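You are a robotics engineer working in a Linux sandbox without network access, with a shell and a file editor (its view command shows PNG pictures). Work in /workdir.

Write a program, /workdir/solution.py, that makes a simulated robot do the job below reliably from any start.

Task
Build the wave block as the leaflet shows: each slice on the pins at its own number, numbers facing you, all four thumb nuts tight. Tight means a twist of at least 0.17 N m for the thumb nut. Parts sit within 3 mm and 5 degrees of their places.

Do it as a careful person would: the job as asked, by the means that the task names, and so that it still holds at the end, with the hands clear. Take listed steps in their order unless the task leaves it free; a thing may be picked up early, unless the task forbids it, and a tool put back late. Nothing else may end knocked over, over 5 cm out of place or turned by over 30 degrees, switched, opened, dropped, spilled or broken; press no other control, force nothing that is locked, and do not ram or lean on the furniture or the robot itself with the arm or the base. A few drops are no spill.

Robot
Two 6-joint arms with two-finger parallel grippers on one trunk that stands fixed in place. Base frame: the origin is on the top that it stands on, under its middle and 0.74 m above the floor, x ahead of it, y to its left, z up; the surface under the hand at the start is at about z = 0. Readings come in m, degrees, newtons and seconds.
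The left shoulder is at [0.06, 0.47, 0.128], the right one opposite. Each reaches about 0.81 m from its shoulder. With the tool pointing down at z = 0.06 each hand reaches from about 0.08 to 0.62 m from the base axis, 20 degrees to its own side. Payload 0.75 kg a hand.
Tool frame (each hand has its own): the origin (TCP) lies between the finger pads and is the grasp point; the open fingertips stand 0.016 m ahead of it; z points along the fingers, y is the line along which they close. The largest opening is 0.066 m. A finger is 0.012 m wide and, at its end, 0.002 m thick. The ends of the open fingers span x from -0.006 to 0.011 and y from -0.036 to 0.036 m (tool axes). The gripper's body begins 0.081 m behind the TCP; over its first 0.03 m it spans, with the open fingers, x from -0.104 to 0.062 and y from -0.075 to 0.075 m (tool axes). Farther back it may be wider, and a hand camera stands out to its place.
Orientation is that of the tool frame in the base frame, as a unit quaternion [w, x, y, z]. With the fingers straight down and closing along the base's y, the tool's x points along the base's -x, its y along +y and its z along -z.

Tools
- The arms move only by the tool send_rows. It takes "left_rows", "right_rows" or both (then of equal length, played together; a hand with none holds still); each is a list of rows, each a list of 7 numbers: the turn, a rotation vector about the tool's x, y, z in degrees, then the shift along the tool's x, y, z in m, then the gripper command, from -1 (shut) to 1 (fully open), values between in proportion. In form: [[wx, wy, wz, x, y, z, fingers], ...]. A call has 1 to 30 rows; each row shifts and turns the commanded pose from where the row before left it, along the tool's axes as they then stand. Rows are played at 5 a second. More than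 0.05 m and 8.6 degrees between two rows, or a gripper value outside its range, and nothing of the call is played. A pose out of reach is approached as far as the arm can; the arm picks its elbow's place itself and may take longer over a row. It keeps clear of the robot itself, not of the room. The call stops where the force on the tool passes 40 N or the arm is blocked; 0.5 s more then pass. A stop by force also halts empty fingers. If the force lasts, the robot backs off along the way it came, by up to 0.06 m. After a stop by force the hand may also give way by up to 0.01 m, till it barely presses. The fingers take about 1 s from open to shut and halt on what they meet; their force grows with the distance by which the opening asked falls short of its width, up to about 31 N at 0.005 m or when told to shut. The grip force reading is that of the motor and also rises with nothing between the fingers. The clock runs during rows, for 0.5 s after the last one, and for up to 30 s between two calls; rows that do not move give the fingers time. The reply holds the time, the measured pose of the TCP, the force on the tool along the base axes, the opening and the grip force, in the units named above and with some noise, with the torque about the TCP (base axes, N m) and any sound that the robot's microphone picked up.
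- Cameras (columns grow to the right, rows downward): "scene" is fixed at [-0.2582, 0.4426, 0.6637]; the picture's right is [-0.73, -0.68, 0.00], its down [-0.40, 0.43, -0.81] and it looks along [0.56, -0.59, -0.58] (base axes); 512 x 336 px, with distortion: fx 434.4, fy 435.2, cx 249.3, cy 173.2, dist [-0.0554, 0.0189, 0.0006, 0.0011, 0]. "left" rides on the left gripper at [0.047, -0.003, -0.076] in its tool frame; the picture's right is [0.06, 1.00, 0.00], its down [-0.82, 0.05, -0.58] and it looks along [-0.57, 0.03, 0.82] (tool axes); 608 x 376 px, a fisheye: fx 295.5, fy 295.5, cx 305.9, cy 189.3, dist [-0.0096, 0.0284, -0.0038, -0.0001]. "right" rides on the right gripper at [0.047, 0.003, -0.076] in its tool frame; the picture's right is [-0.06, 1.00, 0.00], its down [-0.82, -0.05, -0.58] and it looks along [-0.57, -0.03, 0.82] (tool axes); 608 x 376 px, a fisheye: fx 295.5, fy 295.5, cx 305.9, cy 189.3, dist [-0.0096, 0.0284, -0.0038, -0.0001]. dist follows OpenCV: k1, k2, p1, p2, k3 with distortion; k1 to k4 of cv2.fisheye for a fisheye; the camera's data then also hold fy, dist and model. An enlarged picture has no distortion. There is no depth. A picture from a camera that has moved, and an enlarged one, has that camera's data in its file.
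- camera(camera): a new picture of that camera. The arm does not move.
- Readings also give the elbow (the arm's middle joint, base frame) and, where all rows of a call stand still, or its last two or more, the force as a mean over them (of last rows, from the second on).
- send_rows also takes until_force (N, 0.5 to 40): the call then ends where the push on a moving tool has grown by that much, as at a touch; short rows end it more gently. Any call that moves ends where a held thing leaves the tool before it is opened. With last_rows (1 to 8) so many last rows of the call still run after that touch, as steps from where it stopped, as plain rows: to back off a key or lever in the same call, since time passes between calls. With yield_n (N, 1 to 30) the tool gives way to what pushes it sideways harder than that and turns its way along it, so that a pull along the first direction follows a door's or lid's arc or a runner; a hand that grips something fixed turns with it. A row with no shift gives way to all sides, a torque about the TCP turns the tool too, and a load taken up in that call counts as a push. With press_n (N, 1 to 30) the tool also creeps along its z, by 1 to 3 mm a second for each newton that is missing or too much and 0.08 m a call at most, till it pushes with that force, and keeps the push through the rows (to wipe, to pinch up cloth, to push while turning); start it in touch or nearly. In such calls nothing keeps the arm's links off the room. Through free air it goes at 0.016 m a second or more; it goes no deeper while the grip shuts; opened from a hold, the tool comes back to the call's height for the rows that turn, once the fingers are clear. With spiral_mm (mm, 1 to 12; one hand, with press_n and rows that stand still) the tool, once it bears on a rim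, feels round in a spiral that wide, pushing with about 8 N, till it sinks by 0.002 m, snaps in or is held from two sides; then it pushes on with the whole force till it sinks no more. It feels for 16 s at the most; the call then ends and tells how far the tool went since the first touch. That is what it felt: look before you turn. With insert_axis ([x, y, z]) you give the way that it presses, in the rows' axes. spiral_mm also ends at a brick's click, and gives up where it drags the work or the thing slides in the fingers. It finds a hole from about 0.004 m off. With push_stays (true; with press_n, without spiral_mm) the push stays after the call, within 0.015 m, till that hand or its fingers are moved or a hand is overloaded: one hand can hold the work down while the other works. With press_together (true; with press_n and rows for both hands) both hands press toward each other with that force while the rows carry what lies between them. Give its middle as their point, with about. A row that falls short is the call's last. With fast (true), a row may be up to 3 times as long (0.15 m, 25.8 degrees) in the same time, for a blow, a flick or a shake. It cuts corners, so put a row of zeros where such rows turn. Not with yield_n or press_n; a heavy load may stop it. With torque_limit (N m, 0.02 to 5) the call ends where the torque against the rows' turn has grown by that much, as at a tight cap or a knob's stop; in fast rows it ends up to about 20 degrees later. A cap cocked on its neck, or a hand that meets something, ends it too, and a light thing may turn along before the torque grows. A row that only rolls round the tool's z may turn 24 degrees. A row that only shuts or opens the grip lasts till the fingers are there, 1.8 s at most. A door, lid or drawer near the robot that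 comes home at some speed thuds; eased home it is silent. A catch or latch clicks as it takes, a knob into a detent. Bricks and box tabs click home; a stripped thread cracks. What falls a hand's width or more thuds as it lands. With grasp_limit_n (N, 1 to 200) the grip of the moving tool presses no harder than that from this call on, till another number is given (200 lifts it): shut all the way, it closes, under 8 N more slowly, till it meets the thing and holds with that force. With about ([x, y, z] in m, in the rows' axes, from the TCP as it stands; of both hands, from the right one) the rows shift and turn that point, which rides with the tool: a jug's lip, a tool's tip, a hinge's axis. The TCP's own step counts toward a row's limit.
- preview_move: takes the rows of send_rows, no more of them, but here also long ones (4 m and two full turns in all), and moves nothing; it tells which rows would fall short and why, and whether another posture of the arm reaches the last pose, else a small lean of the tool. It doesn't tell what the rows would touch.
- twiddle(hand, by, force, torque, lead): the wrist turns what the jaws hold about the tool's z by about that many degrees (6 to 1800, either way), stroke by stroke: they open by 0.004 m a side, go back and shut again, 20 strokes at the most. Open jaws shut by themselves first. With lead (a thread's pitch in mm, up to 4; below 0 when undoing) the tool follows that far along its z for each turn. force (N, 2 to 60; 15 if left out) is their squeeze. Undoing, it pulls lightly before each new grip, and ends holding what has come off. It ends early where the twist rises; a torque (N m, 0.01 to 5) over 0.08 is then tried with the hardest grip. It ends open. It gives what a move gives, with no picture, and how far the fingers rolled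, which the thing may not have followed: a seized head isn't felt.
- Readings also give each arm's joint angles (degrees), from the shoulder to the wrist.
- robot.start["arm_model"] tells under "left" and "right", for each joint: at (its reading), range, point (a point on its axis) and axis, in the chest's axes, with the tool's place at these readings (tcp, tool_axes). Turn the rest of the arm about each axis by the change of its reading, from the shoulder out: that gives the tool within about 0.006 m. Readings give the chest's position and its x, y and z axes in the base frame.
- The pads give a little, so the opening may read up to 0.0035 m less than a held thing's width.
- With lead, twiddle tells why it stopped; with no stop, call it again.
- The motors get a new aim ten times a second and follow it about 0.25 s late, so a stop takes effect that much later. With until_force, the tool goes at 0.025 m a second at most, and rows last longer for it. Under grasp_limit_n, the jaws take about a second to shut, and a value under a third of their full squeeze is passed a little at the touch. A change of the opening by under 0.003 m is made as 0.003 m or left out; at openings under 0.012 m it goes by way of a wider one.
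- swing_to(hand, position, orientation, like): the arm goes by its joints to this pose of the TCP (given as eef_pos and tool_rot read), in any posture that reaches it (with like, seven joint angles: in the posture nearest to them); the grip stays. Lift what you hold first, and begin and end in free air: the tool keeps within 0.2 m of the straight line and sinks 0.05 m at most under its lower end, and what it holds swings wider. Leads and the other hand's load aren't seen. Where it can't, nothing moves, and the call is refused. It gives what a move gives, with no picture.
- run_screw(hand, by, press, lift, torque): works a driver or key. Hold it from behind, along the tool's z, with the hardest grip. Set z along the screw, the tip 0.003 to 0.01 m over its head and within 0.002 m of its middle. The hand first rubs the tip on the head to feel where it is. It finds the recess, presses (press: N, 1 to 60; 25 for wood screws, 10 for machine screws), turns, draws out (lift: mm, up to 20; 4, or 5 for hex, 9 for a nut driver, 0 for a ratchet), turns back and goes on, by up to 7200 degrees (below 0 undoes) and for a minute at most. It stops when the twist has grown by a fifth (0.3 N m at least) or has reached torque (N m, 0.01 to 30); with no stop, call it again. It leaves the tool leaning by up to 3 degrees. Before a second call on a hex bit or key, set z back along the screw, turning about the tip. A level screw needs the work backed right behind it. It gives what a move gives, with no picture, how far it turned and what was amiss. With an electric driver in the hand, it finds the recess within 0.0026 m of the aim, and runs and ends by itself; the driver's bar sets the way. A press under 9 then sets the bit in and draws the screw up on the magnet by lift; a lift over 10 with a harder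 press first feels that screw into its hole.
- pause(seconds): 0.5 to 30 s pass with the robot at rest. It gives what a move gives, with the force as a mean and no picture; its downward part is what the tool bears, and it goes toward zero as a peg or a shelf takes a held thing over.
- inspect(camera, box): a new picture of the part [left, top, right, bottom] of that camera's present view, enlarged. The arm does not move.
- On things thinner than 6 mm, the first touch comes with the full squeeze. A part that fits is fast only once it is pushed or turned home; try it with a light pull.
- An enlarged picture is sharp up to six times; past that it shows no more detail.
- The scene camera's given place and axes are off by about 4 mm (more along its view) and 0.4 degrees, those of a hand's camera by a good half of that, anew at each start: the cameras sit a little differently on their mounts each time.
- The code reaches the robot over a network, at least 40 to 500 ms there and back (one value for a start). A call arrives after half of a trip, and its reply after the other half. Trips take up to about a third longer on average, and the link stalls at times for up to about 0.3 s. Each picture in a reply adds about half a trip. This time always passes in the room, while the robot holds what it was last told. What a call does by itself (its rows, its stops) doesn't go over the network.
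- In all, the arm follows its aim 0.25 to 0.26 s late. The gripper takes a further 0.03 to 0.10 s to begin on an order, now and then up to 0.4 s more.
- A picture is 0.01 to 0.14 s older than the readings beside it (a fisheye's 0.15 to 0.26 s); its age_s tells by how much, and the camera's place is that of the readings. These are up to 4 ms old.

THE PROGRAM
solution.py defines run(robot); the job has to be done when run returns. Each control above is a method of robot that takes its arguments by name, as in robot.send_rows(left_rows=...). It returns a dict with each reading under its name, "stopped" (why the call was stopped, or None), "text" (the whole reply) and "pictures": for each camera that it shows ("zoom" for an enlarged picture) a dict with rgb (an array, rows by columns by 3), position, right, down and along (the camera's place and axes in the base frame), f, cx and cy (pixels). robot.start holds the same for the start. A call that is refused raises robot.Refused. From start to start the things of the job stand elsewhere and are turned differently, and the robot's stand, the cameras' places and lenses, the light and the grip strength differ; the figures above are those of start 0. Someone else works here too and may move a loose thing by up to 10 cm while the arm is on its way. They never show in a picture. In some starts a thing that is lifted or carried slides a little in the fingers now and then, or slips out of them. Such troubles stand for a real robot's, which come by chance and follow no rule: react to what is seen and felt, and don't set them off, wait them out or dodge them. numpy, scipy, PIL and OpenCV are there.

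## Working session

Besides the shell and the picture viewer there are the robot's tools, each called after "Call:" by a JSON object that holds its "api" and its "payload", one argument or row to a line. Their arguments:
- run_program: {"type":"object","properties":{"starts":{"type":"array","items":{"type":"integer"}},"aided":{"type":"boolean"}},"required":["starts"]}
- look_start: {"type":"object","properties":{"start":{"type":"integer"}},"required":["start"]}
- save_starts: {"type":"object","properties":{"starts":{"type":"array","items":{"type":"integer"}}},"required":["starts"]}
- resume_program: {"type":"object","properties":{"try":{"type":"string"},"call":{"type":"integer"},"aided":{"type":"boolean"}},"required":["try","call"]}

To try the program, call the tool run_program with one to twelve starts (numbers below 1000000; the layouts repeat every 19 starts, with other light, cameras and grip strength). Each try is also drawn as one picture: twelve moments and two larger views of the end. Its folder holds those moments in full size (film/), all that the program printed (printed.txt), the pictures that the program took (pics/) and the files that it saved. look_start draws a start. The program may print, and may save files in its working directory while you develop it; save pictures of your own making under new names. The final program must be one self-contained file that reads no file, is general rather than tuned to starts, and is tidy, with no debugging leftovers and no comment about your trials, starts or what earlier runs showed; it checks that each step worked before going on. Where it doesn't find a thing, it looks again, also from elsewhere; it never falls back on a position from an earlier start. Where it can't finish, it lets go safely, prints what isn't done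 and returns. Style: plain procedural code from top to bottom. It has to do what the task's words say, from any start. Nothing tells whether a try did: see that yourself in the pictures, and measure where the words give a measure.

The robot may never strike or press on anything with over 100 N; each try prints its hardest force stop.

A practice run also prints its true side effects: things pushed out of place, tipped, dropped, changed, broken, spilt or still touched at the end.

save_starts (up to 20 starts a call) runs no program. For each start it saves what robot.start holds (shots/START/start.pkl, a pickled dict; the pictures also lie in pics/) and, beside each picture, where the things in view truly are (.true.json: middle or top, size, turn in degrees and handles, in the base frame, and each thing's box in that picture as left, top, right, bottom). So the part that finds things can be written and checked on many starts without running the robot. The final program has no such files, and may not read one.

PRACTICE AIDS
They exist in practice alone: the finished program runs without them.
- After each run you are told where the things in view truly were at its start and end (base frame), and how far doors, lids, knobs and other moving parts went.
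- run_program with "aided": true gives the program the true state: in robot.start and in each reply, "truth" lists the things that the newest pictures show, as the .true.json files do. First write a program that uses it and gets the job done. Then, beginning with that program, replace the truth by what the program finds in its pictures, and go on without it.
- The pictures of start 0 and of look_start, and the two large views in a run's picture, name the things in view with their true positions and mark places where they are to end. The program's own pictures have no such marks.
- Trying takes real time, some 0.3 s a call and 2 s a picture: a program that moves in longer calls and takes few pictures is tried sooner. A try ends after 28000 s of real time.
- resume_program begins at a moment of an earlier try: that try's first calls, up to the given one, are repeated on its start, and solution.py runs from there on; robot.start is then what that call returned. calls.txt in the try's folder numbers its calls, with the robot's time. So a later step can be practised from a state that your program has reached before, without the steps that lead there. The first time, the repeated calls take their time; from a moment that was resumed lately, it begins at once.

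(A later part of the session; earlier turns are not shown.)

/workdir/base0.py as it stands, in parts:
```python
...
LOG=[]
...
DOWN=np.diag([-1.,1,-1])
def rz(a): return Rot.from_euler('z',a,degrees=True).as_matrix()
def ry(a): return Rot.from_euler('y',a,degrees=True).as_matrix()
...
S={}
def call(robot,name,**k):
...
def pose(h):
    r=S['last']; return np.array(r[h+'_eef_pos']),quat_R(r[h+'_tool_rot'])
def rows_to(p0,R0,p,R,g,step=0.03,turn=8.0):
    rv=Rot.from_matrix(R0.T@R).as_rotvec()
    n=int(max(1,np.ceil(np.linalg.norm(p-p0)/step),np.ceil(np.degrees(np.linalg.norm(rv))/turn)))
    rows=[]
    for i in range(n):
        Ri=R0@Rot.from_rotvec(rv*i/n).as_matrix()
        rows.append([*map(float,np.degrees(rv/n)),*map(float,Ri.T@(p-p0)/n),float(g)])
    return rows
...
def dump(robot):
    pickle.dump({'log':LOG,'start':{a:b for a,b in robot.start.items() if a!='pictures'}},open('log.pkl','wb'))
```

View /workdir/v/a.png

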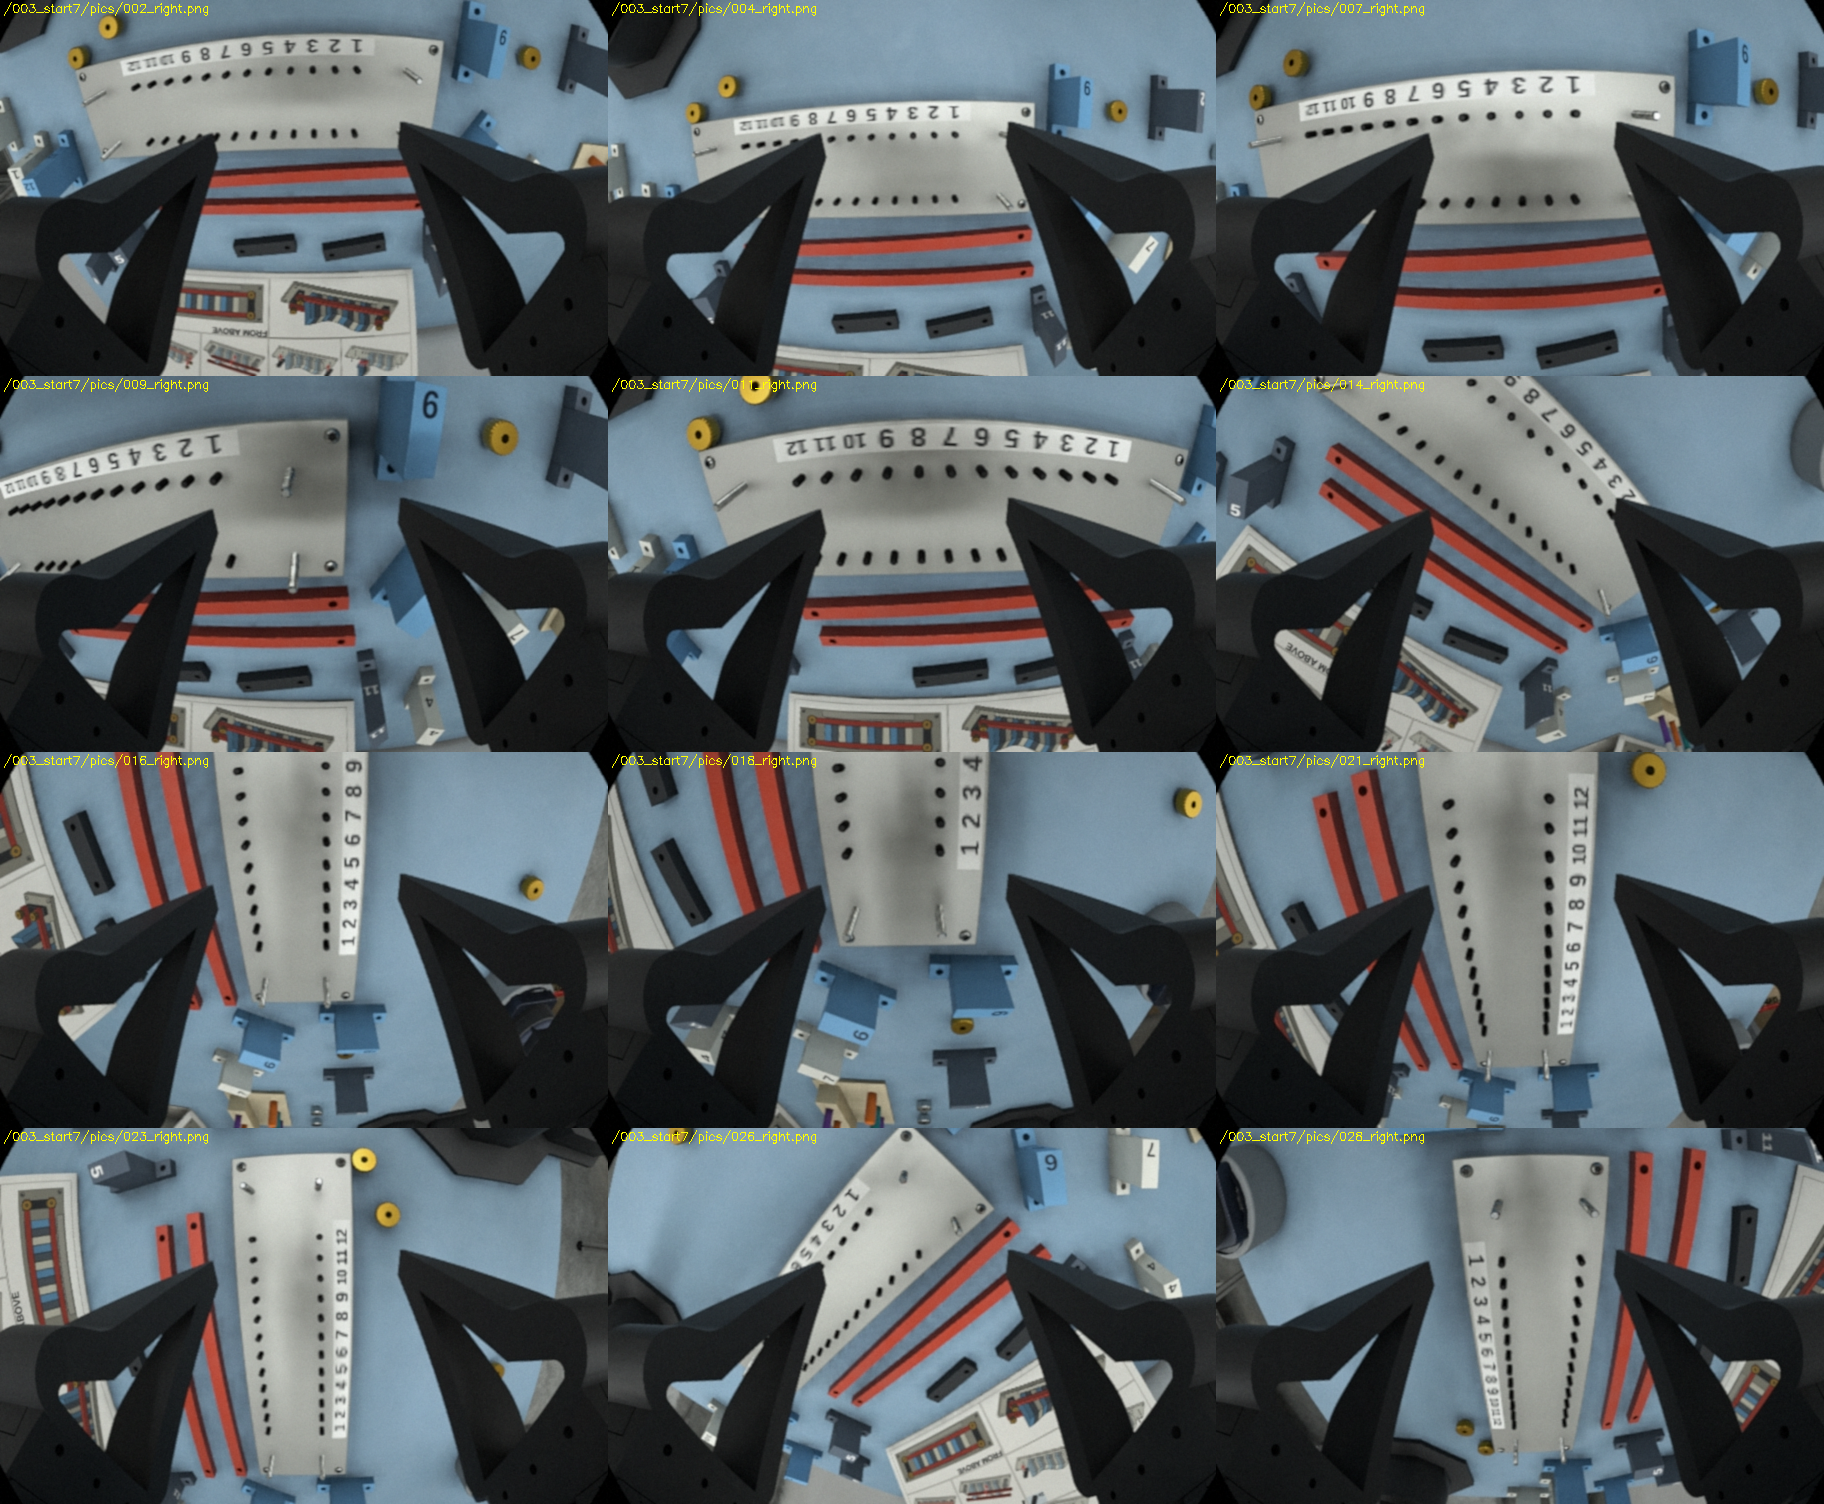

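```bash
cd /workdir; cat > dev0.py <<'EOF'
import numpy as np, cv2, json, pickle, glob
from scipy.spatial.transform import Rotation as Rot
from scipy.optimize import least_squares
def quat_R(q): return Rot.from_quat([q[1],q[2],q[3],q[0]]).as_matrix()
def orth(M):
    u,s,vt=np.linalg.svd(M); return u@vt
def campose(p): return orth(np.array([p['right'],p['down'],p['along']]).T), np.array(p['position'])
def proj(p,X):
    x,y,z=X[...,0],X[...,1],X[...,2]
    if p.get('model')=='fisheye':
        r=np.hypot(x,y)+1e-12; th=np.arctan2(r,z); k=p['dist']; t2=th*th
        d=th*(1+t2*(k[0]+t2*(k[1]+t2*(k[2]+t2*k[3]))))/r
        return np.stack([p['f']*x*d+p['cx'],p['fy']*y*d+p['cy']],-1)
    a,b=x/z,y/z
    if p.get('model')=='radial':
        k1,k2,p1,p2,k3=p['dist']; r2=a*a+b*b; g=1+r2*(k1+r2*(k2+r2*k3))
        a,b=a*g+2*p1*a*b+p2*(r2+2*a*a),b*g+p1*(r2+2*b*b)+2*p2*a*b
    return np.stack([p['f']*a+p['cx'],p.get('fy',p['f'])*b+p['cy']],-1)
def rays(p,uv):
    uv=np.asarray(uv,float)
    a=(uv[...,0]-p['cx'])/p['f']; b=(uv[...,1]-p['cy'])/p.get('fy',p['f'])
    if p.get('model')=='fisheye':
        d=np.hypot(a,b)+1e-12; th=d.copy(); k=p['dist']
        for _ in range(8):
            t2=th*th; th=d/(1+t2*(k[0]+t2*(k[1]+t2*(k[2]+t2*k[3]))))
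        s=np.sin(th)/d; return np.stack([a*s,b*s,np.cos(th)],-1)
    v=np.stack([a,b,np.ones_like(a)],-1); return v/np.linalg.norm(v,axis=-1,keepdims=True)
def load(run):
    L=pickle.load(open(run+'/log.pkl','rb'))
    files=sorted(f for f in glob.glob(run+'/pics/*.png') if '/000_' not in f)
    out=[];i=0
    for e in L['log']:
        for c,p in e['pictures'].items():
            p=dict(p); p['rgb']=cv2.imread(files[i])[...,::-1]; p['file']=files[i]; i+=1
            p['cam']=e['args'].get('camera'); p['state']=e['state']; p['truth']=e.get('truth'); p['args']=e['args']
            out.append(p)
    return L,out
def blobs(p):
    g=cv2.cvtColor(np.ascontiguousarray(p['rgb']),cv2.COLOR_RGB2GRAY).astype(np.float32)
    bg=cv2.morphologyEx(g,cv2.MORPH_CLOSE,cv2.getStructuringElement(cv2.MORPH_ELLIPSE,(19,19)))
    d=1-g/np.maximum(bg,1)
    n,lab,st,cen=cv2.connectedComponentsWithStats((d>0.5).astype(np.uint8))
    out=[]
    for i in range(1,n):
        if 10<st[i,4]<300:
            m=lab==i
            if d[m].max()>0.72 and bg[m].mean()>80: out.append(cen[i])
    return np.array(out)
EOF
cat > cal1.py <<'EOF'
from dev0 import *
from scipy.spatial import cKDTree
import sys
def pins(pitch=0.0184,half=0.031,z=0.013):
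    return np.array([[sx*half,(5.5-i)*pitch,z] for sx in(-1,1) for i in range(12)])
res={}
for run in ['runs/003_start2','runs/003_start7','runs/003_start10']:
    L,P=load(run)
    plate=None; res[run]=[]
    for p in P:
        R,t=campose(p); B=blobs(p)
        if len(B)<6: continue
        d=rays(p,B)@R.T; G=t+d*((0.013-t[2])/d[:,2])[:,None]
        ok=(d[:,2]<-0.2); G=G[ok]; B=B[ok]
        T=cKDTree(B)
        cands=[]
        for i in range(len(G)):
            for j in range(len(G)):
                v=G[j]-G[i]
                if 0.05<np.linalg.norm(v)<0.075 and v[0]>0.045:
                    a=np.arctan2(v[1],v[0]); Rp=Rot.from_rotvec([0,0,a]).as_matrix()
                    for k in range(12):
                        c=(G[i]+G[j])/2-Rp@np.array([0,(5.5-k)*0.0184,0.013])
                        if plate is not None and np.linalg.norm(c[:2]-plate)>0.035: continue
                        X=pins()@Rp.T+c
                        dd,ii=T.query(proj(p,(X-t)@R))
                        cands.append((np.sum(np.exp(-dd**2/50)),Rp,c))
        cands.sort(key=lambda c:-c[0]); best=None
        for s,Rp,c in cands[:12]:
            R0=Rp.T@R; t0=Rp.T@(t-c); x=np.zeros(6)
            for thr in (8,5,3,2):
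                f=lambda x,X:proj(p,(X-t0-x[3:])@(Rot.from_rotvec(x[:3]).as_matrix()@R0))
                dd,ii=T.query(f(x,pins())); m=dd<thr
                if m.sum()<6: break
                x=least_squares(lambda x:np.r_[(f(x,pins()[m])-B[ii[m]]).ravel(),x[:3]*2],x,loss='soft_l1').x
            else:
                sc=m.sum()-np.mean(dd[m])
                if best is None or sc>best[0]: best=(sc,m,B[ii[m]],Rot.from_rotvec(x[:3]).as_matrix()@R0,t0+x[3:],np.sqrt(np.mean(dd[m]**2)),c)
        if best is None: continue
        if plate is None: plate=best[6][:2]
        sc,m,uv,Rc,tc,rms,c=best
        Rp=R@Rc.T
        # implied plate origin, using level plate
        yaw=np.arctan2(Rp[1,0],Rp[0,0]); Rz=Rot.from_rotvec([0,0,yaw]).as_matrix()
        print(p['file'][-14:],m.sum(),round(rms,2),'rot',np.round(np.degrees(Rot.from_matrix(Rp).as_rotvec()),1),'org',np.round((t-Rz@tc)*1000,1))
        res[run].append(dict(p=p,m=m,uv=uv,R=Rc,t=tc))
pickle.dump(res,open('cal1.pkl','wb'))
EOF
python3 cal1.py
```

```text
/002_right.png 23 0.8 rot [-0.7  4.8 -2.8] org [ 297.  -145.4   19.7]
/004_right.png 19 0.99 rot [-0.6  7.2 -2.3] org [ 307.6 -148.4   21.2]
/007_right.png 16 0.71 rot [-1.   6.8 -2.3] org [ 299.8 -145.    13.7]
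/009_right.png 15 0.53 rot [-0.8  2.8 -2.8] org [ 280.4 -141.8   12.7]
/011_right.png 18 0.66 rot [-0.3  3.6 -2.4] org [ 290.4 -149.5   14.7]
/014_right.png 20 0.84 rot [ 1.6  4.9 -1.7] org [ 297.1 -155.5   13.6]
/016_right.png 22 1.18 rot [ 2.   0.5 -2.4] org [ 281.5 -155.2    2.7]
/018_right.png 13 1.08 rot [ 3.   1.  -2.3] org [ 279.2 -154.1    3.7]
/021_right.png 15 0.74 rot [ 2.4  0.7 -2. ] org [ 284.4 -155.9   -1.5]
/023_right.png 24 0.83 rot [ 2.  -0.3 -2.3] org [ 285.6 -159.     0.4]
/026_right.png 19 0.69 rot [-2.8  4.3 -3.8] org [ 292.1 -133.    10.1]
/028_right.png 24 1.04 rot [-2.7  0.3 -2.9] org [ 274.1 -135.9    0.9]
/030_right.png 17 1.15 rot [-3.2  1.3 -3. ] org [ 281.7 -155.5    3.4]
/033_right.png 21 0.75 rot [-0.3  5.  -2.7] org [ 297.5 -147.3   20.2]
/035_right.png 16 0.58 rot [ 2.   0.4 -2.5] org [ 289.7 -155.5   -8.5]
s/038_left.png 17 0.5 rot [-3.4  4.   2.9] org [ 293.1 -110.8    1.2]
s/040_left.png 23 0.82 rot [-3.1  6.2  2. ] org [ 293.4 -126.3   14.8]
s/042_left.png 15 0.46 rot [-1.3  7.2  3.1] org [ 291.4 -114.7   20.8]
s/045_left.png 15 0.62 rot [-3.   4.5  2.5] org [ 287.9 -127.3    9.1]
s/047_left.png 20 0.9 rot [-3.5  3.9  3.1] org [ 288.3 -108.     2.1]
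s/049_left.png 10 0.56 rot [-2.3  3.1  3.9] org [ 292.3 -114.3    1.2]
s/052_left.png 12 0.45 rot [-4.8  4.5  3.1] org [292.7 -85.5  -8.2]
s/054_left.png 24 0.79 rot [-3.4  6.1  2. ] org [ 293.3 -125.    12.8]
/002_right.png 22 0.85 rot [-1.2  4.8 -2.3] org [ 293.9 -192.    19.5]
/004_right.png 17 0.74 rot [-0.4  7.2 -1.5] org [ 305.5 -197.2   21.5]
/007_right.png 18 0.78 rot [-0.4  7.3 -1.4] org [ 299.2 -195.4   15.7]
/009_right.png 9 0.94 rot [3.8 5.3 0.1] org [ 284.2 -212.9   35.3]
/011_right.png 19 0.79 rot [-0.1  4.2 -1.6] org [ 288.2 -198.2   16.5]
/014_right.png 19 1.09 rot [ 1.6  5.5 -1. ] org [ 296.1 -204.3   17.2]
/016_right.png 17 1.09 rot [ 3.2  1.7 -1.3] org [ 283.  -190.6    4.1]
/018_right.png 8 0.88 rot [ 3.5  6.1 -1.1] org [ 294.  -205.2   10.1]
/021_right.png 19 1.11 rot [ 2.6  0.7 -1.4] org [ 280.2 -206.6    1.4]
/023_right.png 23 1.01 rot [ 2.6  0.9 -1.4] org [ 285.8 -213.     5.1]
/026_right.png 16 0.51 rot [-2.5  2.7 -2.8] org [ 282.6 -185.7    6.1]
/028_right.png 18 0.86 rot [-4.2  1.2 -2.2] org [ 276.3 -163.4   -4.5]
/030_right.png 20 1.15 rot [-2.8  1.  -1.9] org [ 277.6 -206.2    2.4]
/033_right.png 21 0.87 rot [-0.9  4.8 -2.2] org [ 294.2 -193.1   19.4]
/035_right.png 22 0.66 rot [ 2.5  1.4 -1.4] org [ 287.9 -210.1   -6.6]
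s/038_left.png 12 0.21 rot [-3.   2.1 -1.2] org [ 279.1 -162.2   -8.9]
s/040_left.png 24 0.74 rot [-2.2  2.7 -1.3] org [ 281.6 -182.2    4.3]
s/042_left.png 16 0.81 rot [-1.7  3.5 -1.4] org [ 282.2 -185.5   10. ]
s/047_left.png 14 0.48 rot [-3.4  1.5 -0.8] org [ 276.4 -179.9   -7.8]
s/052_left.png 6 0.29 rot [-0.1 -0.  -0.4] org [ 268.4 -192.9    0.8]
s/054_left.png 24 0.66 rot [-2.3  2.8 -1.3] org [ 283.  -181.4    3.8]
/002_right.png 24 0.85 rot [-0.4  6.  -2.6] org [ 296.9 -144.9   19.5]
/004_right.png 18 0.9 rot [-1.   7.7 -2.4] org [ 303.8 -162.5   19.9]
/007_right.png 12 0.17 rot [-0.9  0.  -2.3] org [ 273.1 -142.8   12. ]
/009_right.png 14 0.54 rot [-0.7  3.6 -2.7] org [ 279.2 -142.    10.2]
/011_right.png 14 0.75 rot [ 0.   4.  -2.7] org [ 287.7 -148.9   13.1]
/014_right.png 20 0.85 rot [ 2.   5.6 -1.7] org [ 294.7 -156.4   12. ]
/016_right.png 23 1.2 rot [ 2.   1.3 -2.4] org [ 279.9 -156.7    2.4]
/018_right.png 12 1.11 rot [ 3.4  2.1 -2.3] org [ 278.5 -158.3    1.5]
/021_right.png 17 0.9 rot [ 3.2  0.8 -2.3] org [ 281.3 -159.    -4.2]
/023_right.png 24 0.86 rot [ 2.6  0.1 -2.3] org [ 281.3 -162.3   -1.2]
/026_right.png 19 0.65 rot [-2.8  5.2 -3.5] org [ 292.5 -131.4    8.2]
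/028_right.png 24 1.01 rot [-2.5  1.2 -2.8] org [ 277.  -135.9   -1.3]
/030_right.png 17 1.12 rot [-2.9  2.1 -3. ] org [ 283.5 -154.9    1.7]
/033_right.png 22 0.75 rot [ 0.2  6.3 -2.3] org [ 297.9 -147.1   19.5]
/035_right.png 16 0.6 rot [ 3.3  0.5 -2.4] org [ 286.5 -155.6   -9.7]
s/038_left.png 17 0.34 rot [-3.  -4.5  0.1] org [ 278.6 -128.1  -14.5]
s/040_left.png 17 0.71 rot [-4.3 -2.9  0.9] org [ 279.2 -126.4   -4.5]
s/042_left.png 14 0.46 rot [-2.4 -1.2  1. ] org [ 277.7 -136.5    4.6]
s/045_left.png 13 0.51 rot [-3.8 -4.6  0.1] org [ 268.1 -111.8   -8.8]
s/047_left.png 17 0.69 rot [-5.  -5.3  1.1] org [ 266.9 -144.5  -13.1]
s/049_left.png 8 0.32 rot [-4.3 -5.5  0.1] org [ 267.4 -126.8  -17.1]
s/052_left.png 12 0.89 rot [-0.1 -5.3  1.4] org [ 271.7 -141.4   -0.3]
s/054_left.png 18 0.75 rot [-4.2 -2.8  1. ] org [ 280.  -126.1   -3.9]
```

```bash
cd /workdir; cat > cal2.py <<'EOF'
from dev0 import *
res=pickle.load(open('cal1.pkl','rb'))
def pins(pitch=0.0184,half=0.031,z=0.013):
    return np.array([[sx*half,(5.5-i)*pitch,z] for sx in(-1,1) for i in range(12)])
V=[v for r in res.values() for v in r if v['m'].sum()>=19]
for half in (0.029,0.030,0.031,0.032,0.0325,0.033,0.034):
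    tot=[]
    for v in V:
        X=pins(half=half)[v['m']]
        f=lambda x:(proj(v['p'],(X-v['t']-x[3:])@(Rot.from_rotvec(x[:3]).as_matrix()@v['R']))-v['uv']).ravel()
        s=least_squares(f,np.zeros(6)); tot.append(np.sqrt(np.mean(s.fun**2)))
    print(half,np.round(np.median(tot),3),np.round(np.mean(tot),3))
EOF
python3 cal2.py
```

```text
0.029 0.245 0.275
0.03 0.227 0.236
0.031 0.594 0.616
0.032 0.948 0.992
0.0325 1.113 1.173
0.033 1.27 1.349
0.034 1.568 1.687
```

```bash
cd /workdir; sed -i 's/pitch=0.0184,half=0.031/pitch=0.0186,half=0.030/; s/\*0.0184/*0.0186/' cal1.py; sed -i "s/'org',np.round((t-Rz@tc)\*1000,1))/'org',np.round((t-Rz@tc)*1000,1),'tcp',np.round((np.array(p['state'][p['cam']+'_eef_pos'])-Rz@(tc+Rc@R.T@(np.array(p['state'][p['cam']+'_eef_pos'])-t)))*1000,1),np.round(p['state'][p['cam']+'_joint angles']).astype(int))/" cal1.py; python3 cal1.py | cut -c3- | head -46
```

```text
02_right.png 23 0.43 rot [-0.5  0.2 -2.6] org [ 277.1 -145.7   11.2] tcp [ 276.8 -146.3   11. ] [62  4  0 90  0 86 62]
04_right.png 20 0.43 rot [-1.5  0.2 -2.4] org [ 276.4 -143.8   10.8] tcp [ 276.  -146.1   10.8] [54 12  0 82 16 98 55]
07_right.png 19 0.18 rot [-1.2  0.5 -2.3] org [ 277.3 -144.     9.7] tcp [ 276.5 -145.9    9.5] [52 17  0 88 16 88 49]
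09_right.png 16 0.14 rot [-0.6 -0.1 -2.7] org [ 271.4 -142.9    9.6] tcp [ 271.5 -143.7    9.6] [67 25  0 77  1 79 67]
11_right.png 18 0.11 rot [-0.4  0.4 -2.5] org [ 280.8 -148.2    9.7] tcp [ 280.3 -148.7    9.4] [ 54  -6   0 119   0  67  54]
14_right.png 20 0.15 rot [-0.4  0.5 -2.5] org [ 280.9 -147.4   10.6] tcp [ 280.3 -147.9   10.1] [ 54  -4   0 107   0  76   8]
16_right.png 24 0.15 rot [-0.4 -0.2 -2.6] org [ 278.7 -147.3    9.7] tcp [ 279.  -147.8    9.4] [ 53  -3   0 106   0  76 -36]
18_right.png 14 0.54 rot [-0.5 -0.7 -2.7] org [ 273.9 -124.9    9.3] tcp [ 274.8 -125.7    8.9] [ 61  14   0  90   0  76 -29]
21_right.png 15 0.23 rot [-0.3 -0.1 -2.4] org [ 282.  -149.2    8.6] tcp [ 282.1 -149.7    8.3] [ 44 -11   0 122   0  70 -45]
23_right.png 24 0.17 rot [-0.5 -0.9 -2.6] org [ 282.4 -148.9   11.1] tcp [ 283.8 -149.7   11. ] [ 52  -8   0 105 -12  97 -38]
26_right.png 19 0.14 rot [-0.6  0.2 -2.9] org [ 273.8 -142.    10.7] tcp [ 273.6 -142.9   11. ] [ 64  22   0  65   0  94 109]
28_right.png 24 0.17 rot [-0.6 -0.2 -2.8] org [ 271.9 -142.     9. ] tcp [ 272.2 -142.8    9.5] [ 65  22   0  74   0  83 154]
30_right.png 18 0.22 rot [-0.5 -0.2 -2.6] org [ 276.8 -145.     9.1] tcp [ 277.  -145.7    9.5] [ 58   7   0  99   0  76 148]
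33_right.png 22 0.41 rot [-0.   0.8 -2.6] org [ 279.5 -148.    12.5] tcp [ 278.5 -148.    11.8] [62  5  0 90  0 85 63]
35_right.png 16 0.31 rot [-0.7  0.2 -2.7] org [ 288.4 -148.    10.6] tcp [ 288.1 -149.    10.4] [ 10 -21   0 113   2  88   9]
038_left.png 17 0.28 rot [-1.3  3.   3.6] org [ 286.9 -115.1   15.3] tcp [ 283.1 -116.9   12.6] [61  1  0 91  0 89 61]
040_left.png 23 0.17 rot [-1.2  3.8  2.7] org [ 282.5 -134.2   16.7] tcp [ 277.7 -135.8   13.3] [ 69  32   0  47   0 100  69]
042_left.png 16 0.15 rot [-0.9  4.   3.2] org [ 282.4 -135.1   16.4] tcp [ 277.3 -136.4   12.9] [70 41  0 47  0 93 71]
045_left.png 15 0.33 rot [-1.4  2.8  3.3] org [ 282.6 -132.4   12.5] tcp [ 279.  -134.3   11.5] [67 35  0 55  0 92 22]
047_left.png 20 0.3 rot [-1.1  3.5  3.3] org [ 287.4 -132.7   13.1] tcp [ 282.9 -134.2   13.7] [ 67  32   0  55   0  92 -23]
049_left.png 10 0.41 rot [-0.4  3.1  4. ] org [290.2 -96.9  15.2] tcp [286.3 -97.5  15.4] [ 62  12   0  86   0  81 -29]
052_left.png 12 0.52 rot [-2.4  4.1  3.3] org [290.3 -90.3   9.4] tcp [286.1 -93.1  11.9] [ 58   3   0  89   8  76 -34]
054_left.png 24 0.17 rot [-1.3  3.7  2.7] org [ 282.  -133.7   15.8] tcp [ 277.4 -135.5   12.5] [69 29  0 51  0 98 69]
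02_right.png 22 0.17 rot [-0.3  0.8 -1.9] org [ 276.6 -195.9   13.3] tcp [ 275.6 -196.3   12.7] [62  5  0 90  0 86 62]
04_right.png 18 0.17 rot [-0.6  1.3 -1.4] org [ 278.4 -196.7   14.1] tcp [ 276.4 -197.5   13.6] [54 12  0 82 16 98 54]
07_right.png 19 0.41 rot [-0.4  1.9 -1.3] org [ 280.4 -195.9   12.1] tcp [ 277.5 -196.5   11.5] [52 17  0 88 16 88 49]
09_right.png 13 0.39 rot [-0.3  0.7 -1.8] org [ 272.4 -193.1   12.1] tcp [ 271.4 -193.4   11.6] [67 25  0 77  0 79 67]
11_right.png 19 0.19 rot [-0.1  0.8 -1.6] org [ 278.1 -197.9   11.1] tcp [ 277.  -198.    10.4] [ 54  -6   0 119   0  68  54]
14_right.png 21 0.23 rot [ 0.   0.5 -1.6] org [ 277.6 -198.    11.2] tcp [ 276.9 -198.    10.9] [ 54  -4   0 108   0  76   8]
16_right.png 18 0.16 rot [ 0.2  0.1 -1.7] org [ 276.8 -180.    10.5] tcp [ 276.7 -179.7   10.7] [ 54  -3   0 106   0  76 -36]
18_right.png 8 0.1 rot [ 0.2  0.3 -1.8] org [ 273.8 -195.7   11.1] tcp [ 273.4 -195.4   11.3] [ 61  14   0  91   0  75 -29]
21_right.png 20 0.13 rot [ 0.2  0.2 -1.7] org [ 278.6 -200.1    8.8] tcp [ 278.3 -199.8    9. ] [ 44 -10   0 122   0  70 -46]
23_right.png 24 0.16 rot [ 0.2 -0.6 -1.7] org [ 278.5 -201.9   11.7] tcp [ 279.4 -201.6   11.8] [ 52  -7   0 105 -12  97 -37]
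26_right.png 16 0.18 rot [-0.5  0.6 -2. ] org [ 273.2 -193.3   12. ] tcp [ 272.4 -193.9   11.9] [ 65  22   0  65   0  93 109]
28_right.png 16 0.13 rot [-0.5  0.7 -1.9] org [ 273.1 -192.2   10.8] tcp [ 272.2 -192.8   11.2] [ 65  22   0  74   0  83 155]
30_right.png 22 0.18 rot [-0.4  0.5 -1.7] org [ 275.9 -194.4   10. ] tcp [ 275.3 -194.9   10.4] [ 58   7   0  99   0  76 148]
33_right.png 21 0.22 rot [-0.3  0.8 -1.9] org [ 276.7 -196.    13.1] tcp [ 275.7 -196.4   12.5] [62  5  0 90  0 86 63]
35_right.png 22 0.24 rot [-0.1  0.6 -1.7] org [ 283.6 -201.2    8.6] tcp [ 282.8 -201.3    8.2] [ 10 -21   0 113   2  88  10]
038_left.png 12 0.14 rot [-0.8  1.3 -0.5] org [ 273.5 -165.7    8.2] tcp [ 271.8 -166.7    7. ] [60  1  0 90  0 89 61]
040_left.png 24 0.26 rot [-0.2  1.2 -0.6] org [ 273.6 -188.7   12.2] tcp [ 272.  -189.    11.1] [69 32  0 50  0 99 69]
042_left.png 16 0.15 rot [-0.2  1.3 -0.6] org [ 274.7 -189.7   11.5] tcp [ 272.9 -190.    10.4] [70 41  0 46  0 94 70]
047_left.png 14 0.48 rot [-1.   1.1 -0.6] org [ 274.7 -184.8    5.8] tcp [ 273.2 -186.1    6.5] [ 67  32   0  56   0  92 -23]
052_left.png 6 0.24 rot [ 1.8  0.1 -0.5] org [ 268.5 -193.1   18.1] tcp [ 268.4 -191.2   16. ] [ 58   3   0  90   8  75 -34]
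054_left.png 24 0.16 rot [-0.2  1.3 -0.6] org [ 274.4 -188.6   12.1] tcp [ 272.7 -188.9   11. ] [69 30  0 50  0 99 69]
02_right.png 24 0.16 rot [-0.2  1.3 -2.5] org [ 276.3 -145.1   10.5] tcp [ 274.5 -145.4    9.5] [62  5  0 88  0 86 62]
04_right.png 19 0.19 rot [-0.9  1.5 -2.3] org [ 278.6 -107.    11.4] tcp [ 276.3 -108.3   11. ] [54 12  0 83 16 97 54]
```

```bash
cd /workdir; cat >> base0.py <<'EOF'
SH={'right':np.array([0.06,-0.47,0.128]),'left':np.array([0.06,0.47,0.128])}
SG={'right':np.array([1,1,1,1,1,1.]),'left':np.array([-1,1,1,-1,1,-1.])}
def fk(h,q):
    q=np.array(q)*SG[h]
    R=rz(q[0])@ry(q[1]); p=SH[h]+R@[0.06,0,0.3]; R=R@ry(q[2]); p=p+R@[0,0,0.3]
    R=R@rz(q[3])@ry(q[4])@rz(q[5]); return p+R@[0,0,0.2],R
def ik(h,p,R):
    w=p-R[:,2]*0.2-SH[h]; q1=np.degrees(np.arctan2(w[1],w[0])); r=np.hypot(w[0],w[1]); d=np.hypot(r,w[2])
    a=np.hypot(.06,.3); b=.3; off=np.degrees(np.arctan2(.06,.3))
    if d>a+b-1e-3: return None
    e=180-np.degrees(np.arccos((a*a+b*b-d*d)/(2*a*b)))
    q2=np.degrees(np.arctan2(r,w[2]))-np.degrees(np.arccos((a*a+d*d-b*b)/(2*a*d)))-off; q3=e+off
    M=(rz(q1)@ry(q2+q3)).T@R
    q4,q5,q6=Rot.from_matrix(M).as_euler('ZYZ',degrees=True)
    q=np.array([q1,q2,q3,q4,q5,q6])
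    if abs(q6)>172 or q5>124 or q2>68 or abs(q4)>100 or q3>170: return None
    return q*SG[h]
CMD={}
def go(robot,h,p,R,g=1,step=0.04,still=0,**k):
    if h not in CMD: CMD[h]=pose(h)
    p0,R0=CMD[h]
    rows=rows_to(p0,R0,np.array(p,float),R,g,step)+[[0,0,0,0,0,0,g]]*still
    while rows:
        r=call(robot,'send_rows',**{h+'_rows':rows[:30]},**k); rows=rows[30:]
        LOG[-1]['cmd']=(np.array(p,float),R)
        if r['stopped']: print('stopped',r['stopped']); break
    CMD[h]=(np.array(p,float),R)
    return r
def path(robot,h,poses,g=1,**k):
    if h not in CMD: CMD[h]=pose(h)
    p0,R0=CMD[h]; rows=[]
    for p,R in poses:
        rows+=rows_to(p0,R0,np.array(p,float),R,g,0.05,8.5); p0,R0=np.array(p,float),R
    r=call(robot,'send_rows',**{h+'_rows':rows},**k); CMD[h]=(p0,R0); LOG[-1]['cmd']=(p0,R0)
    return r
def goj(robot,h,p,R,g=1):
    if h not in CMD: CMD[h]=pose(h)
    q0=ik(h,*CMD[h]); q1=ik(h,np.array(p,float),R)
    n=int(max(1,np.ceil(np.abs(q1-q0).max()/4.5)))
    P=[fk(h,q0+(q1-q0)*(i+1)/n) for i in range(n)]
    while P:
        path(robot,h,P[:14],g); P=P[14:]
def zoom_at(robot,h,X,size):
    p,R=pose(h); pic=robot.start['pictures'][h]
    p0=np.array(robot.start[h+'_eef_pos']); R0=quat_R(robot.start[h+'_tool_rot'])
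    Rc=R@R0.T@np.array([pic['right'],pic['down'],pic['along']]).T; tc=p+R@R0.T@(pic['position']-p0)
    v=(X-tc)@Rc; r=np.hypot(v[0],v[1]); th=np.arctan2(r,v[2]); u=np.array([pic['cx'],pic['cy']])+pic['f']*th*v[:2]/r
    s=size/np.linalg.norm(v)*pic['f']
    b=[int(max(0,u[0]-s)),int(max(0,u[1]-s)),int(min(608,u[0]+s)),int(min(376,u[1]+s))]
    call(robot,'inspect',camera=h,box=b); LOG[-1]['target']=X
EOF
cat base0.py > solution.py; cat >> solution.py <<'EOF'
import os
def control(robot):
    h='right'; R=rz(90)@DOWN
    for c in ([0.28,-0.12,0.12],):
        c=np.array(c); go(robot,h,c,R)
        for i in range(4): call(robot,'pause',seconds=1.0)
        for ax in range(3):
            e=np.eye(3)[ax]
            for s in list(range(1,9))+list(range(7,-9,-1))+list(range(-7,1)): go(robot,h,c+e*s*0.0015,R)
        q=ik(h,c,R)
        for j in range(6):
            e=np.eye(6)[j]
            for s in list(range(1,7))+list(range(5,-7,-1))+list(range(-5,1)): go(robot,h,*fk(h,q+e*s*0.3))
    rng=np.random.default_rng(0)
    for i in range(12):
        go(robot,h,c+rng.normal(size=3)*0.01,R)
        amp=np.array([1,1,1,1.5,1.5,1.5])*0.8
        path(robot,h,[fk(h,q+amp*(-1)**k*(1-k/10)) for k in range(11) for _ in range(1+i%2)]); LOG[-1]['tag']='dither'
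def shapes(robot):
    T=robot.start['truth']
    for h in ('right','left'):
        for t in T:
            X=np.array(t['centre'])
            if t['name']!='contour slice' or (X[1]<-0.2)!=(h=='right'): continue
            top=t['size'][2]; n=0
            for (dyaw,ang,dist) in ((0,3,0.2),(180,3,0.2),(0,42,0.24),(180,42,0.24),(90,38,0.24),(270,38,0.24)):
                if dyaw==180 and ang==3 and n: continue
                yaw=t['yaw']+dyaw; d=rz(yaw)@[1,0,0]
                tilt=15 if ang<10 else 0
                R=rz(yaw)@ry(tilt)@DOWN
                cam=X+dist*(np.array([0,0,np.cos(np.radians(ang))])-d*np.sin(np.radians(ang)))
                p=cam-R@[0.047,0,-0.076]; p[2]=max(p[2],0.15)
                if ik(h,p,R) is None or p[0]<0.14 or (p[0]>0.44 and -0.42<p[1]<0.13) or (h=='left' and p[1]>0.27): continue
                if np.hypot(*(p-SH[h])[:2])<0.17: continue
                p0,R0=CMD.get(h,pose(h)); 
                goj(robot,h,p,R); go(robot,h,p,R); zoom_at(robot,h,X,0.06); LOG[-1]['thing']=t; n+=1
        goj(robot,h,[0.3,-0.4 if h=='right' else 0.3,0.25],DOWN)
def run(robot):
    S['last']=robot.start
    try:
        if os.getcwd().endswith('t7'): control(robot)
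        else: shapes(robot)
    finally: dump(robot)
EOF
```

```text
(no output)
```

Call:
{"api": "run_program", "payload": {
  "starts": [7,8,11],
  "aided": true
}}

```text
start 7: the program ran to its end; ended at 280 s after 269 calls; force stops 0; side effects: none; picture: runs/004_start7/film.png
truly, at the start (base frame, m): contour slice middle [0.318, -0.493, 0.036], turned -102.0 degrees; contour slice middle [0.206, 0.164, 0.039], turned -91.0 degrees; contour slice middle [0.423, -0.536, 0.039], turned -76.0 degrees; contour slice middle [0.505, 0.093, 0.038], turned -92.0 degrees; contour slice middle [0.428, -0.379, 0.035], turned 95.0 degrees; contour slice middle [0.319, 0.04, 0.031], turned -120.0 degrees; contour slice middle [0.369, 0.129, 0.028], turned -123.0 degrees; contour slice middle [0.503, -0.474, 0.029], turned 82.0 degrees; contour slice middle [0.212, 0.019, 0.033], turned -93.0 degrees; contour slice middle [0.258, -0.552, 0.038], turned -98.0 degrees; contour slice middle [0.466, 0.027, 0.043], turned -76.0 degrees; contour slice middle [0.324, -0.44, 0.046], turned -97.0 degrees; spacer block middle [0.471, -0.078, 0.008], turned 12.0 degrees; clamp bar middle [0.358, -0.167, 0.008], turned -87.0 degrees; spacer block middle [0.467, -0.194, 0.008], turned 8.0 degrees; clamp bar middle [0.4, -0.159, 0.008], turned -89.0 degrees
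truly, at the end (base frame, m): contour slice middle [0.318, -0.493, 0.036], turned -102.0 degrees; contour slice middle [0.206, 0.164, 0.039], turned -91.0 degrees; contour slice middle [0.423, -0.536, 0.039], turned -76.0 degrees; contour slice middle [0.505, 0.093, 0.038], turned -92.0 degrees; contour slice middle [0.428, -0.379, 0.035], turned 95.0 degrees; contour slice middle [0.319, 0.04, 0.031], turned -120.0 degrees; contour slice middle [0.369, 0.129, 0.028], turned -123.0 degrees; contour slice middle [0.212, 0.019, 0.033], turned -93.0 degrees; contour slice middle [0.258, -0.552, 0.038], turned -98.0 degrees; contour slice middle [0.466, 0.027, 0.043], turned -76.0 degrees; contour slice middle [0.324, -0.44, 0.046], turned -97.0 degrees; spacer block middle [0.471, -0.078, 0.008], turned 12.0 degrees; clamp bar middle [0.358, -0.167, 0.008], turned -87.0 degrees; spacer block middle [0.467, -0.194, 0.008], turned 8.0 degrees; clamp bar middle [0.4, -0.159, 0.008], turned -89.0 degrees; thumb nut middle [0.215, 0.094, 0.008], turned -91.0 degrees

start 8: the program ran to its end; ended at 339 s after 179 calls; force stops 0; side effects: none; picture: runs/004_start8/film.png
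truly, at the start (base frame, m): contour slice middle [0.259, -0.437, 0.036], turned -115.0 degrees; contour slice middle [0.275, 0.193, 0.039], turned -68.0 degrees; contour slice middle [0.539, -0.463, 0.039], turned -116.0 degrees; contour slice middle [0.449, 0.128, 0.038], turned -73.0 degrees; contour slice middle [0.48, -0.392, 0.035], turned -90.0 degrees; contour slice middle [0.311, 0.078, 0.031], turned -73.0 degrees; contour slice middle [0.473, 0.213, 0.028], turned 16.0 degrees; contour slice middle [0.408, -0.434, 0.029], turned -92.0 degrees; contour slice middle [0.256, 0.133, 0.033], turned -90.0 degrees; contour slice middle [0.357, -0.48, 0.038], turned -73.0 degrees; contour slice middle [0.459, 0.017, 0.043], turned -67.0 degrees; contour slice middle [0.277, -0.375, 0.046], turned -89.0 degrees; spacer block middle [0.427, -0.108, 0.008], turned -8.0 degrees; clamp bar middle [0.382, -0.12, 0.008], turned -89.0 degrees; spacer block middle [0.383, -0.338, 0.008], turned 120.0 degrees; clamp bar middle [0.143, -0.153, 0.008], turned -74.0 degrees
truly, at the end (base frame, m): contour slice middle [0.259, -0.437, 0.036], turned -115.0 degrees; contour slice middle [0.275, 0.193, 0.039], turned -68.0 degrees; contour slice middle [0.539, -0.463, 0.039], turned -116.0 degrees; contour slice middle [0.449, 0.128, 0.038], turned -73.0 degrees; contour slice middle [0.48, -0.392, 0.035], turned -90.0 degrees; contour slice middle [0.311, 0.078, 0.031], turned -73.0 degrees; contour slice middle [0.473, 0.213, 0.028], turned 16.0 degrees; contour slice middle [0.408, -0.434, 0.029], turned -92.0 degrees; contour slice middle [0.256, 0.133, 0.033], turned -90.0 degrees; contour slice middle [0.357, -0.48, 0.038], turned -73.0 degrees; contour slice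 middle [0.459, 0.017, 0.043], turned -67.0 degrees; contour slice middle [0.277, -0.375, 0.046], turned -89.0 degrees; spacer block middle [0.427, -0.108, 0.008], turned -8.0 degrees; clamp bar middle [0.382, -0.12, 0.008], turned -89.0 degrees; spacer block middle [0.383, -0.338, 0.008], turned 120.0 degrees; clamp bar middle [0.143, -0.153, 0.008], turned -74.0 degrees

start 11: the program ran to its end; ended at 395 s after 204 calls; force stops 0; side effects: none; picture: runs/004_start11/film.png
truly, at the start (base frame, m): contour slice middle [0.296, -0.504, 0.036], turned -111.0 degrees; contour slice middle [0.364, 0.167, 0.039], turned -102.0 degrees; contour slice middle [0.525, -0.531, 0.039], turned -73.0 degrees; contour slice middle [0.455, 0.079, 0.038], turned -102.0 degrees; contour slice middle [0.439, -0.413, 0.035], turned 106.0 degrees; contour slice middle [0.262, 0.021, 0.031], turned -96.0 degrees; contour slice middle [0.503, 0.173, 0.028], turned -147.0 degrees; contour slice middle [0.431, -0.467, 0.029], turned -92.0 degrees; contour slice middle [0.329, 0.082, 0.033], turned -101.0 degrees; contour slice middle [0.415, -0.558, 0.038], turned -86.0 degrees; contour slice middle [0.459, 0.023, 0.043], turned -84.0 degrees; contour slice middle [0.335, -0.416, 0.046], turned -90.0 degrees; spacer block middle [0.463, -0.101, 0.008], turned -3.0 degrees; clamp bar middle [0.347, -0.227, 0.008], turned -95.0 degrees; spacer block middle [0.464, -0.277, 0.008], turned 0.0 degrees; clamp bar middle [0.408, -0.18, 0.008], turned 97.0 degrees
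truly, at the end (base frame, m): contour slice middle [0.296, -0.504, 0.036], turned -111.0 degrees; contour slice middle [0.364, 0.167, 0.039], turned -102.0 degrees; contour slice middle [0.525, -0.531, 0.039], turned -73.0 degrees; contour slice middle [0.455, 0.079, 0.038], turned -102.0 degrees; contour slice middle [0.439, -0.413, 0.035], turned 106.0 degrees; contour slice middle [0.262, 0.021, 0.031], turned -96.0 degrees; contour slice middle [0.503, 0.173, 0.028], turned -147.0 degrees; contour slice middle [0.431, -0.467, 0.029], turned -92.0 degrees; contour slice middle [0.329, 0.082, 0.033], turned -101.0 degrees; contour slice middle [0.415, -0.558, 0.038], turned -86.0 degrees; contour slice middle [0.459, 0.023, 0.043], turned -84.0 degrees; contour slice middle [0.335, -0.416, 0.046], turned -90.0 degrees; spacer block middle [0.463, -0.101, 0.008], turned -3.0 degrees; clamp bar middle [0.347, -0.227, 0.008], turned -95.0 degrees; spacer block middle [0.464, -0.277, 0.008], turned 0.0 degrees; clamp bar middle [0.408, -0.18, 0.008], turned 97.0 degrees
```

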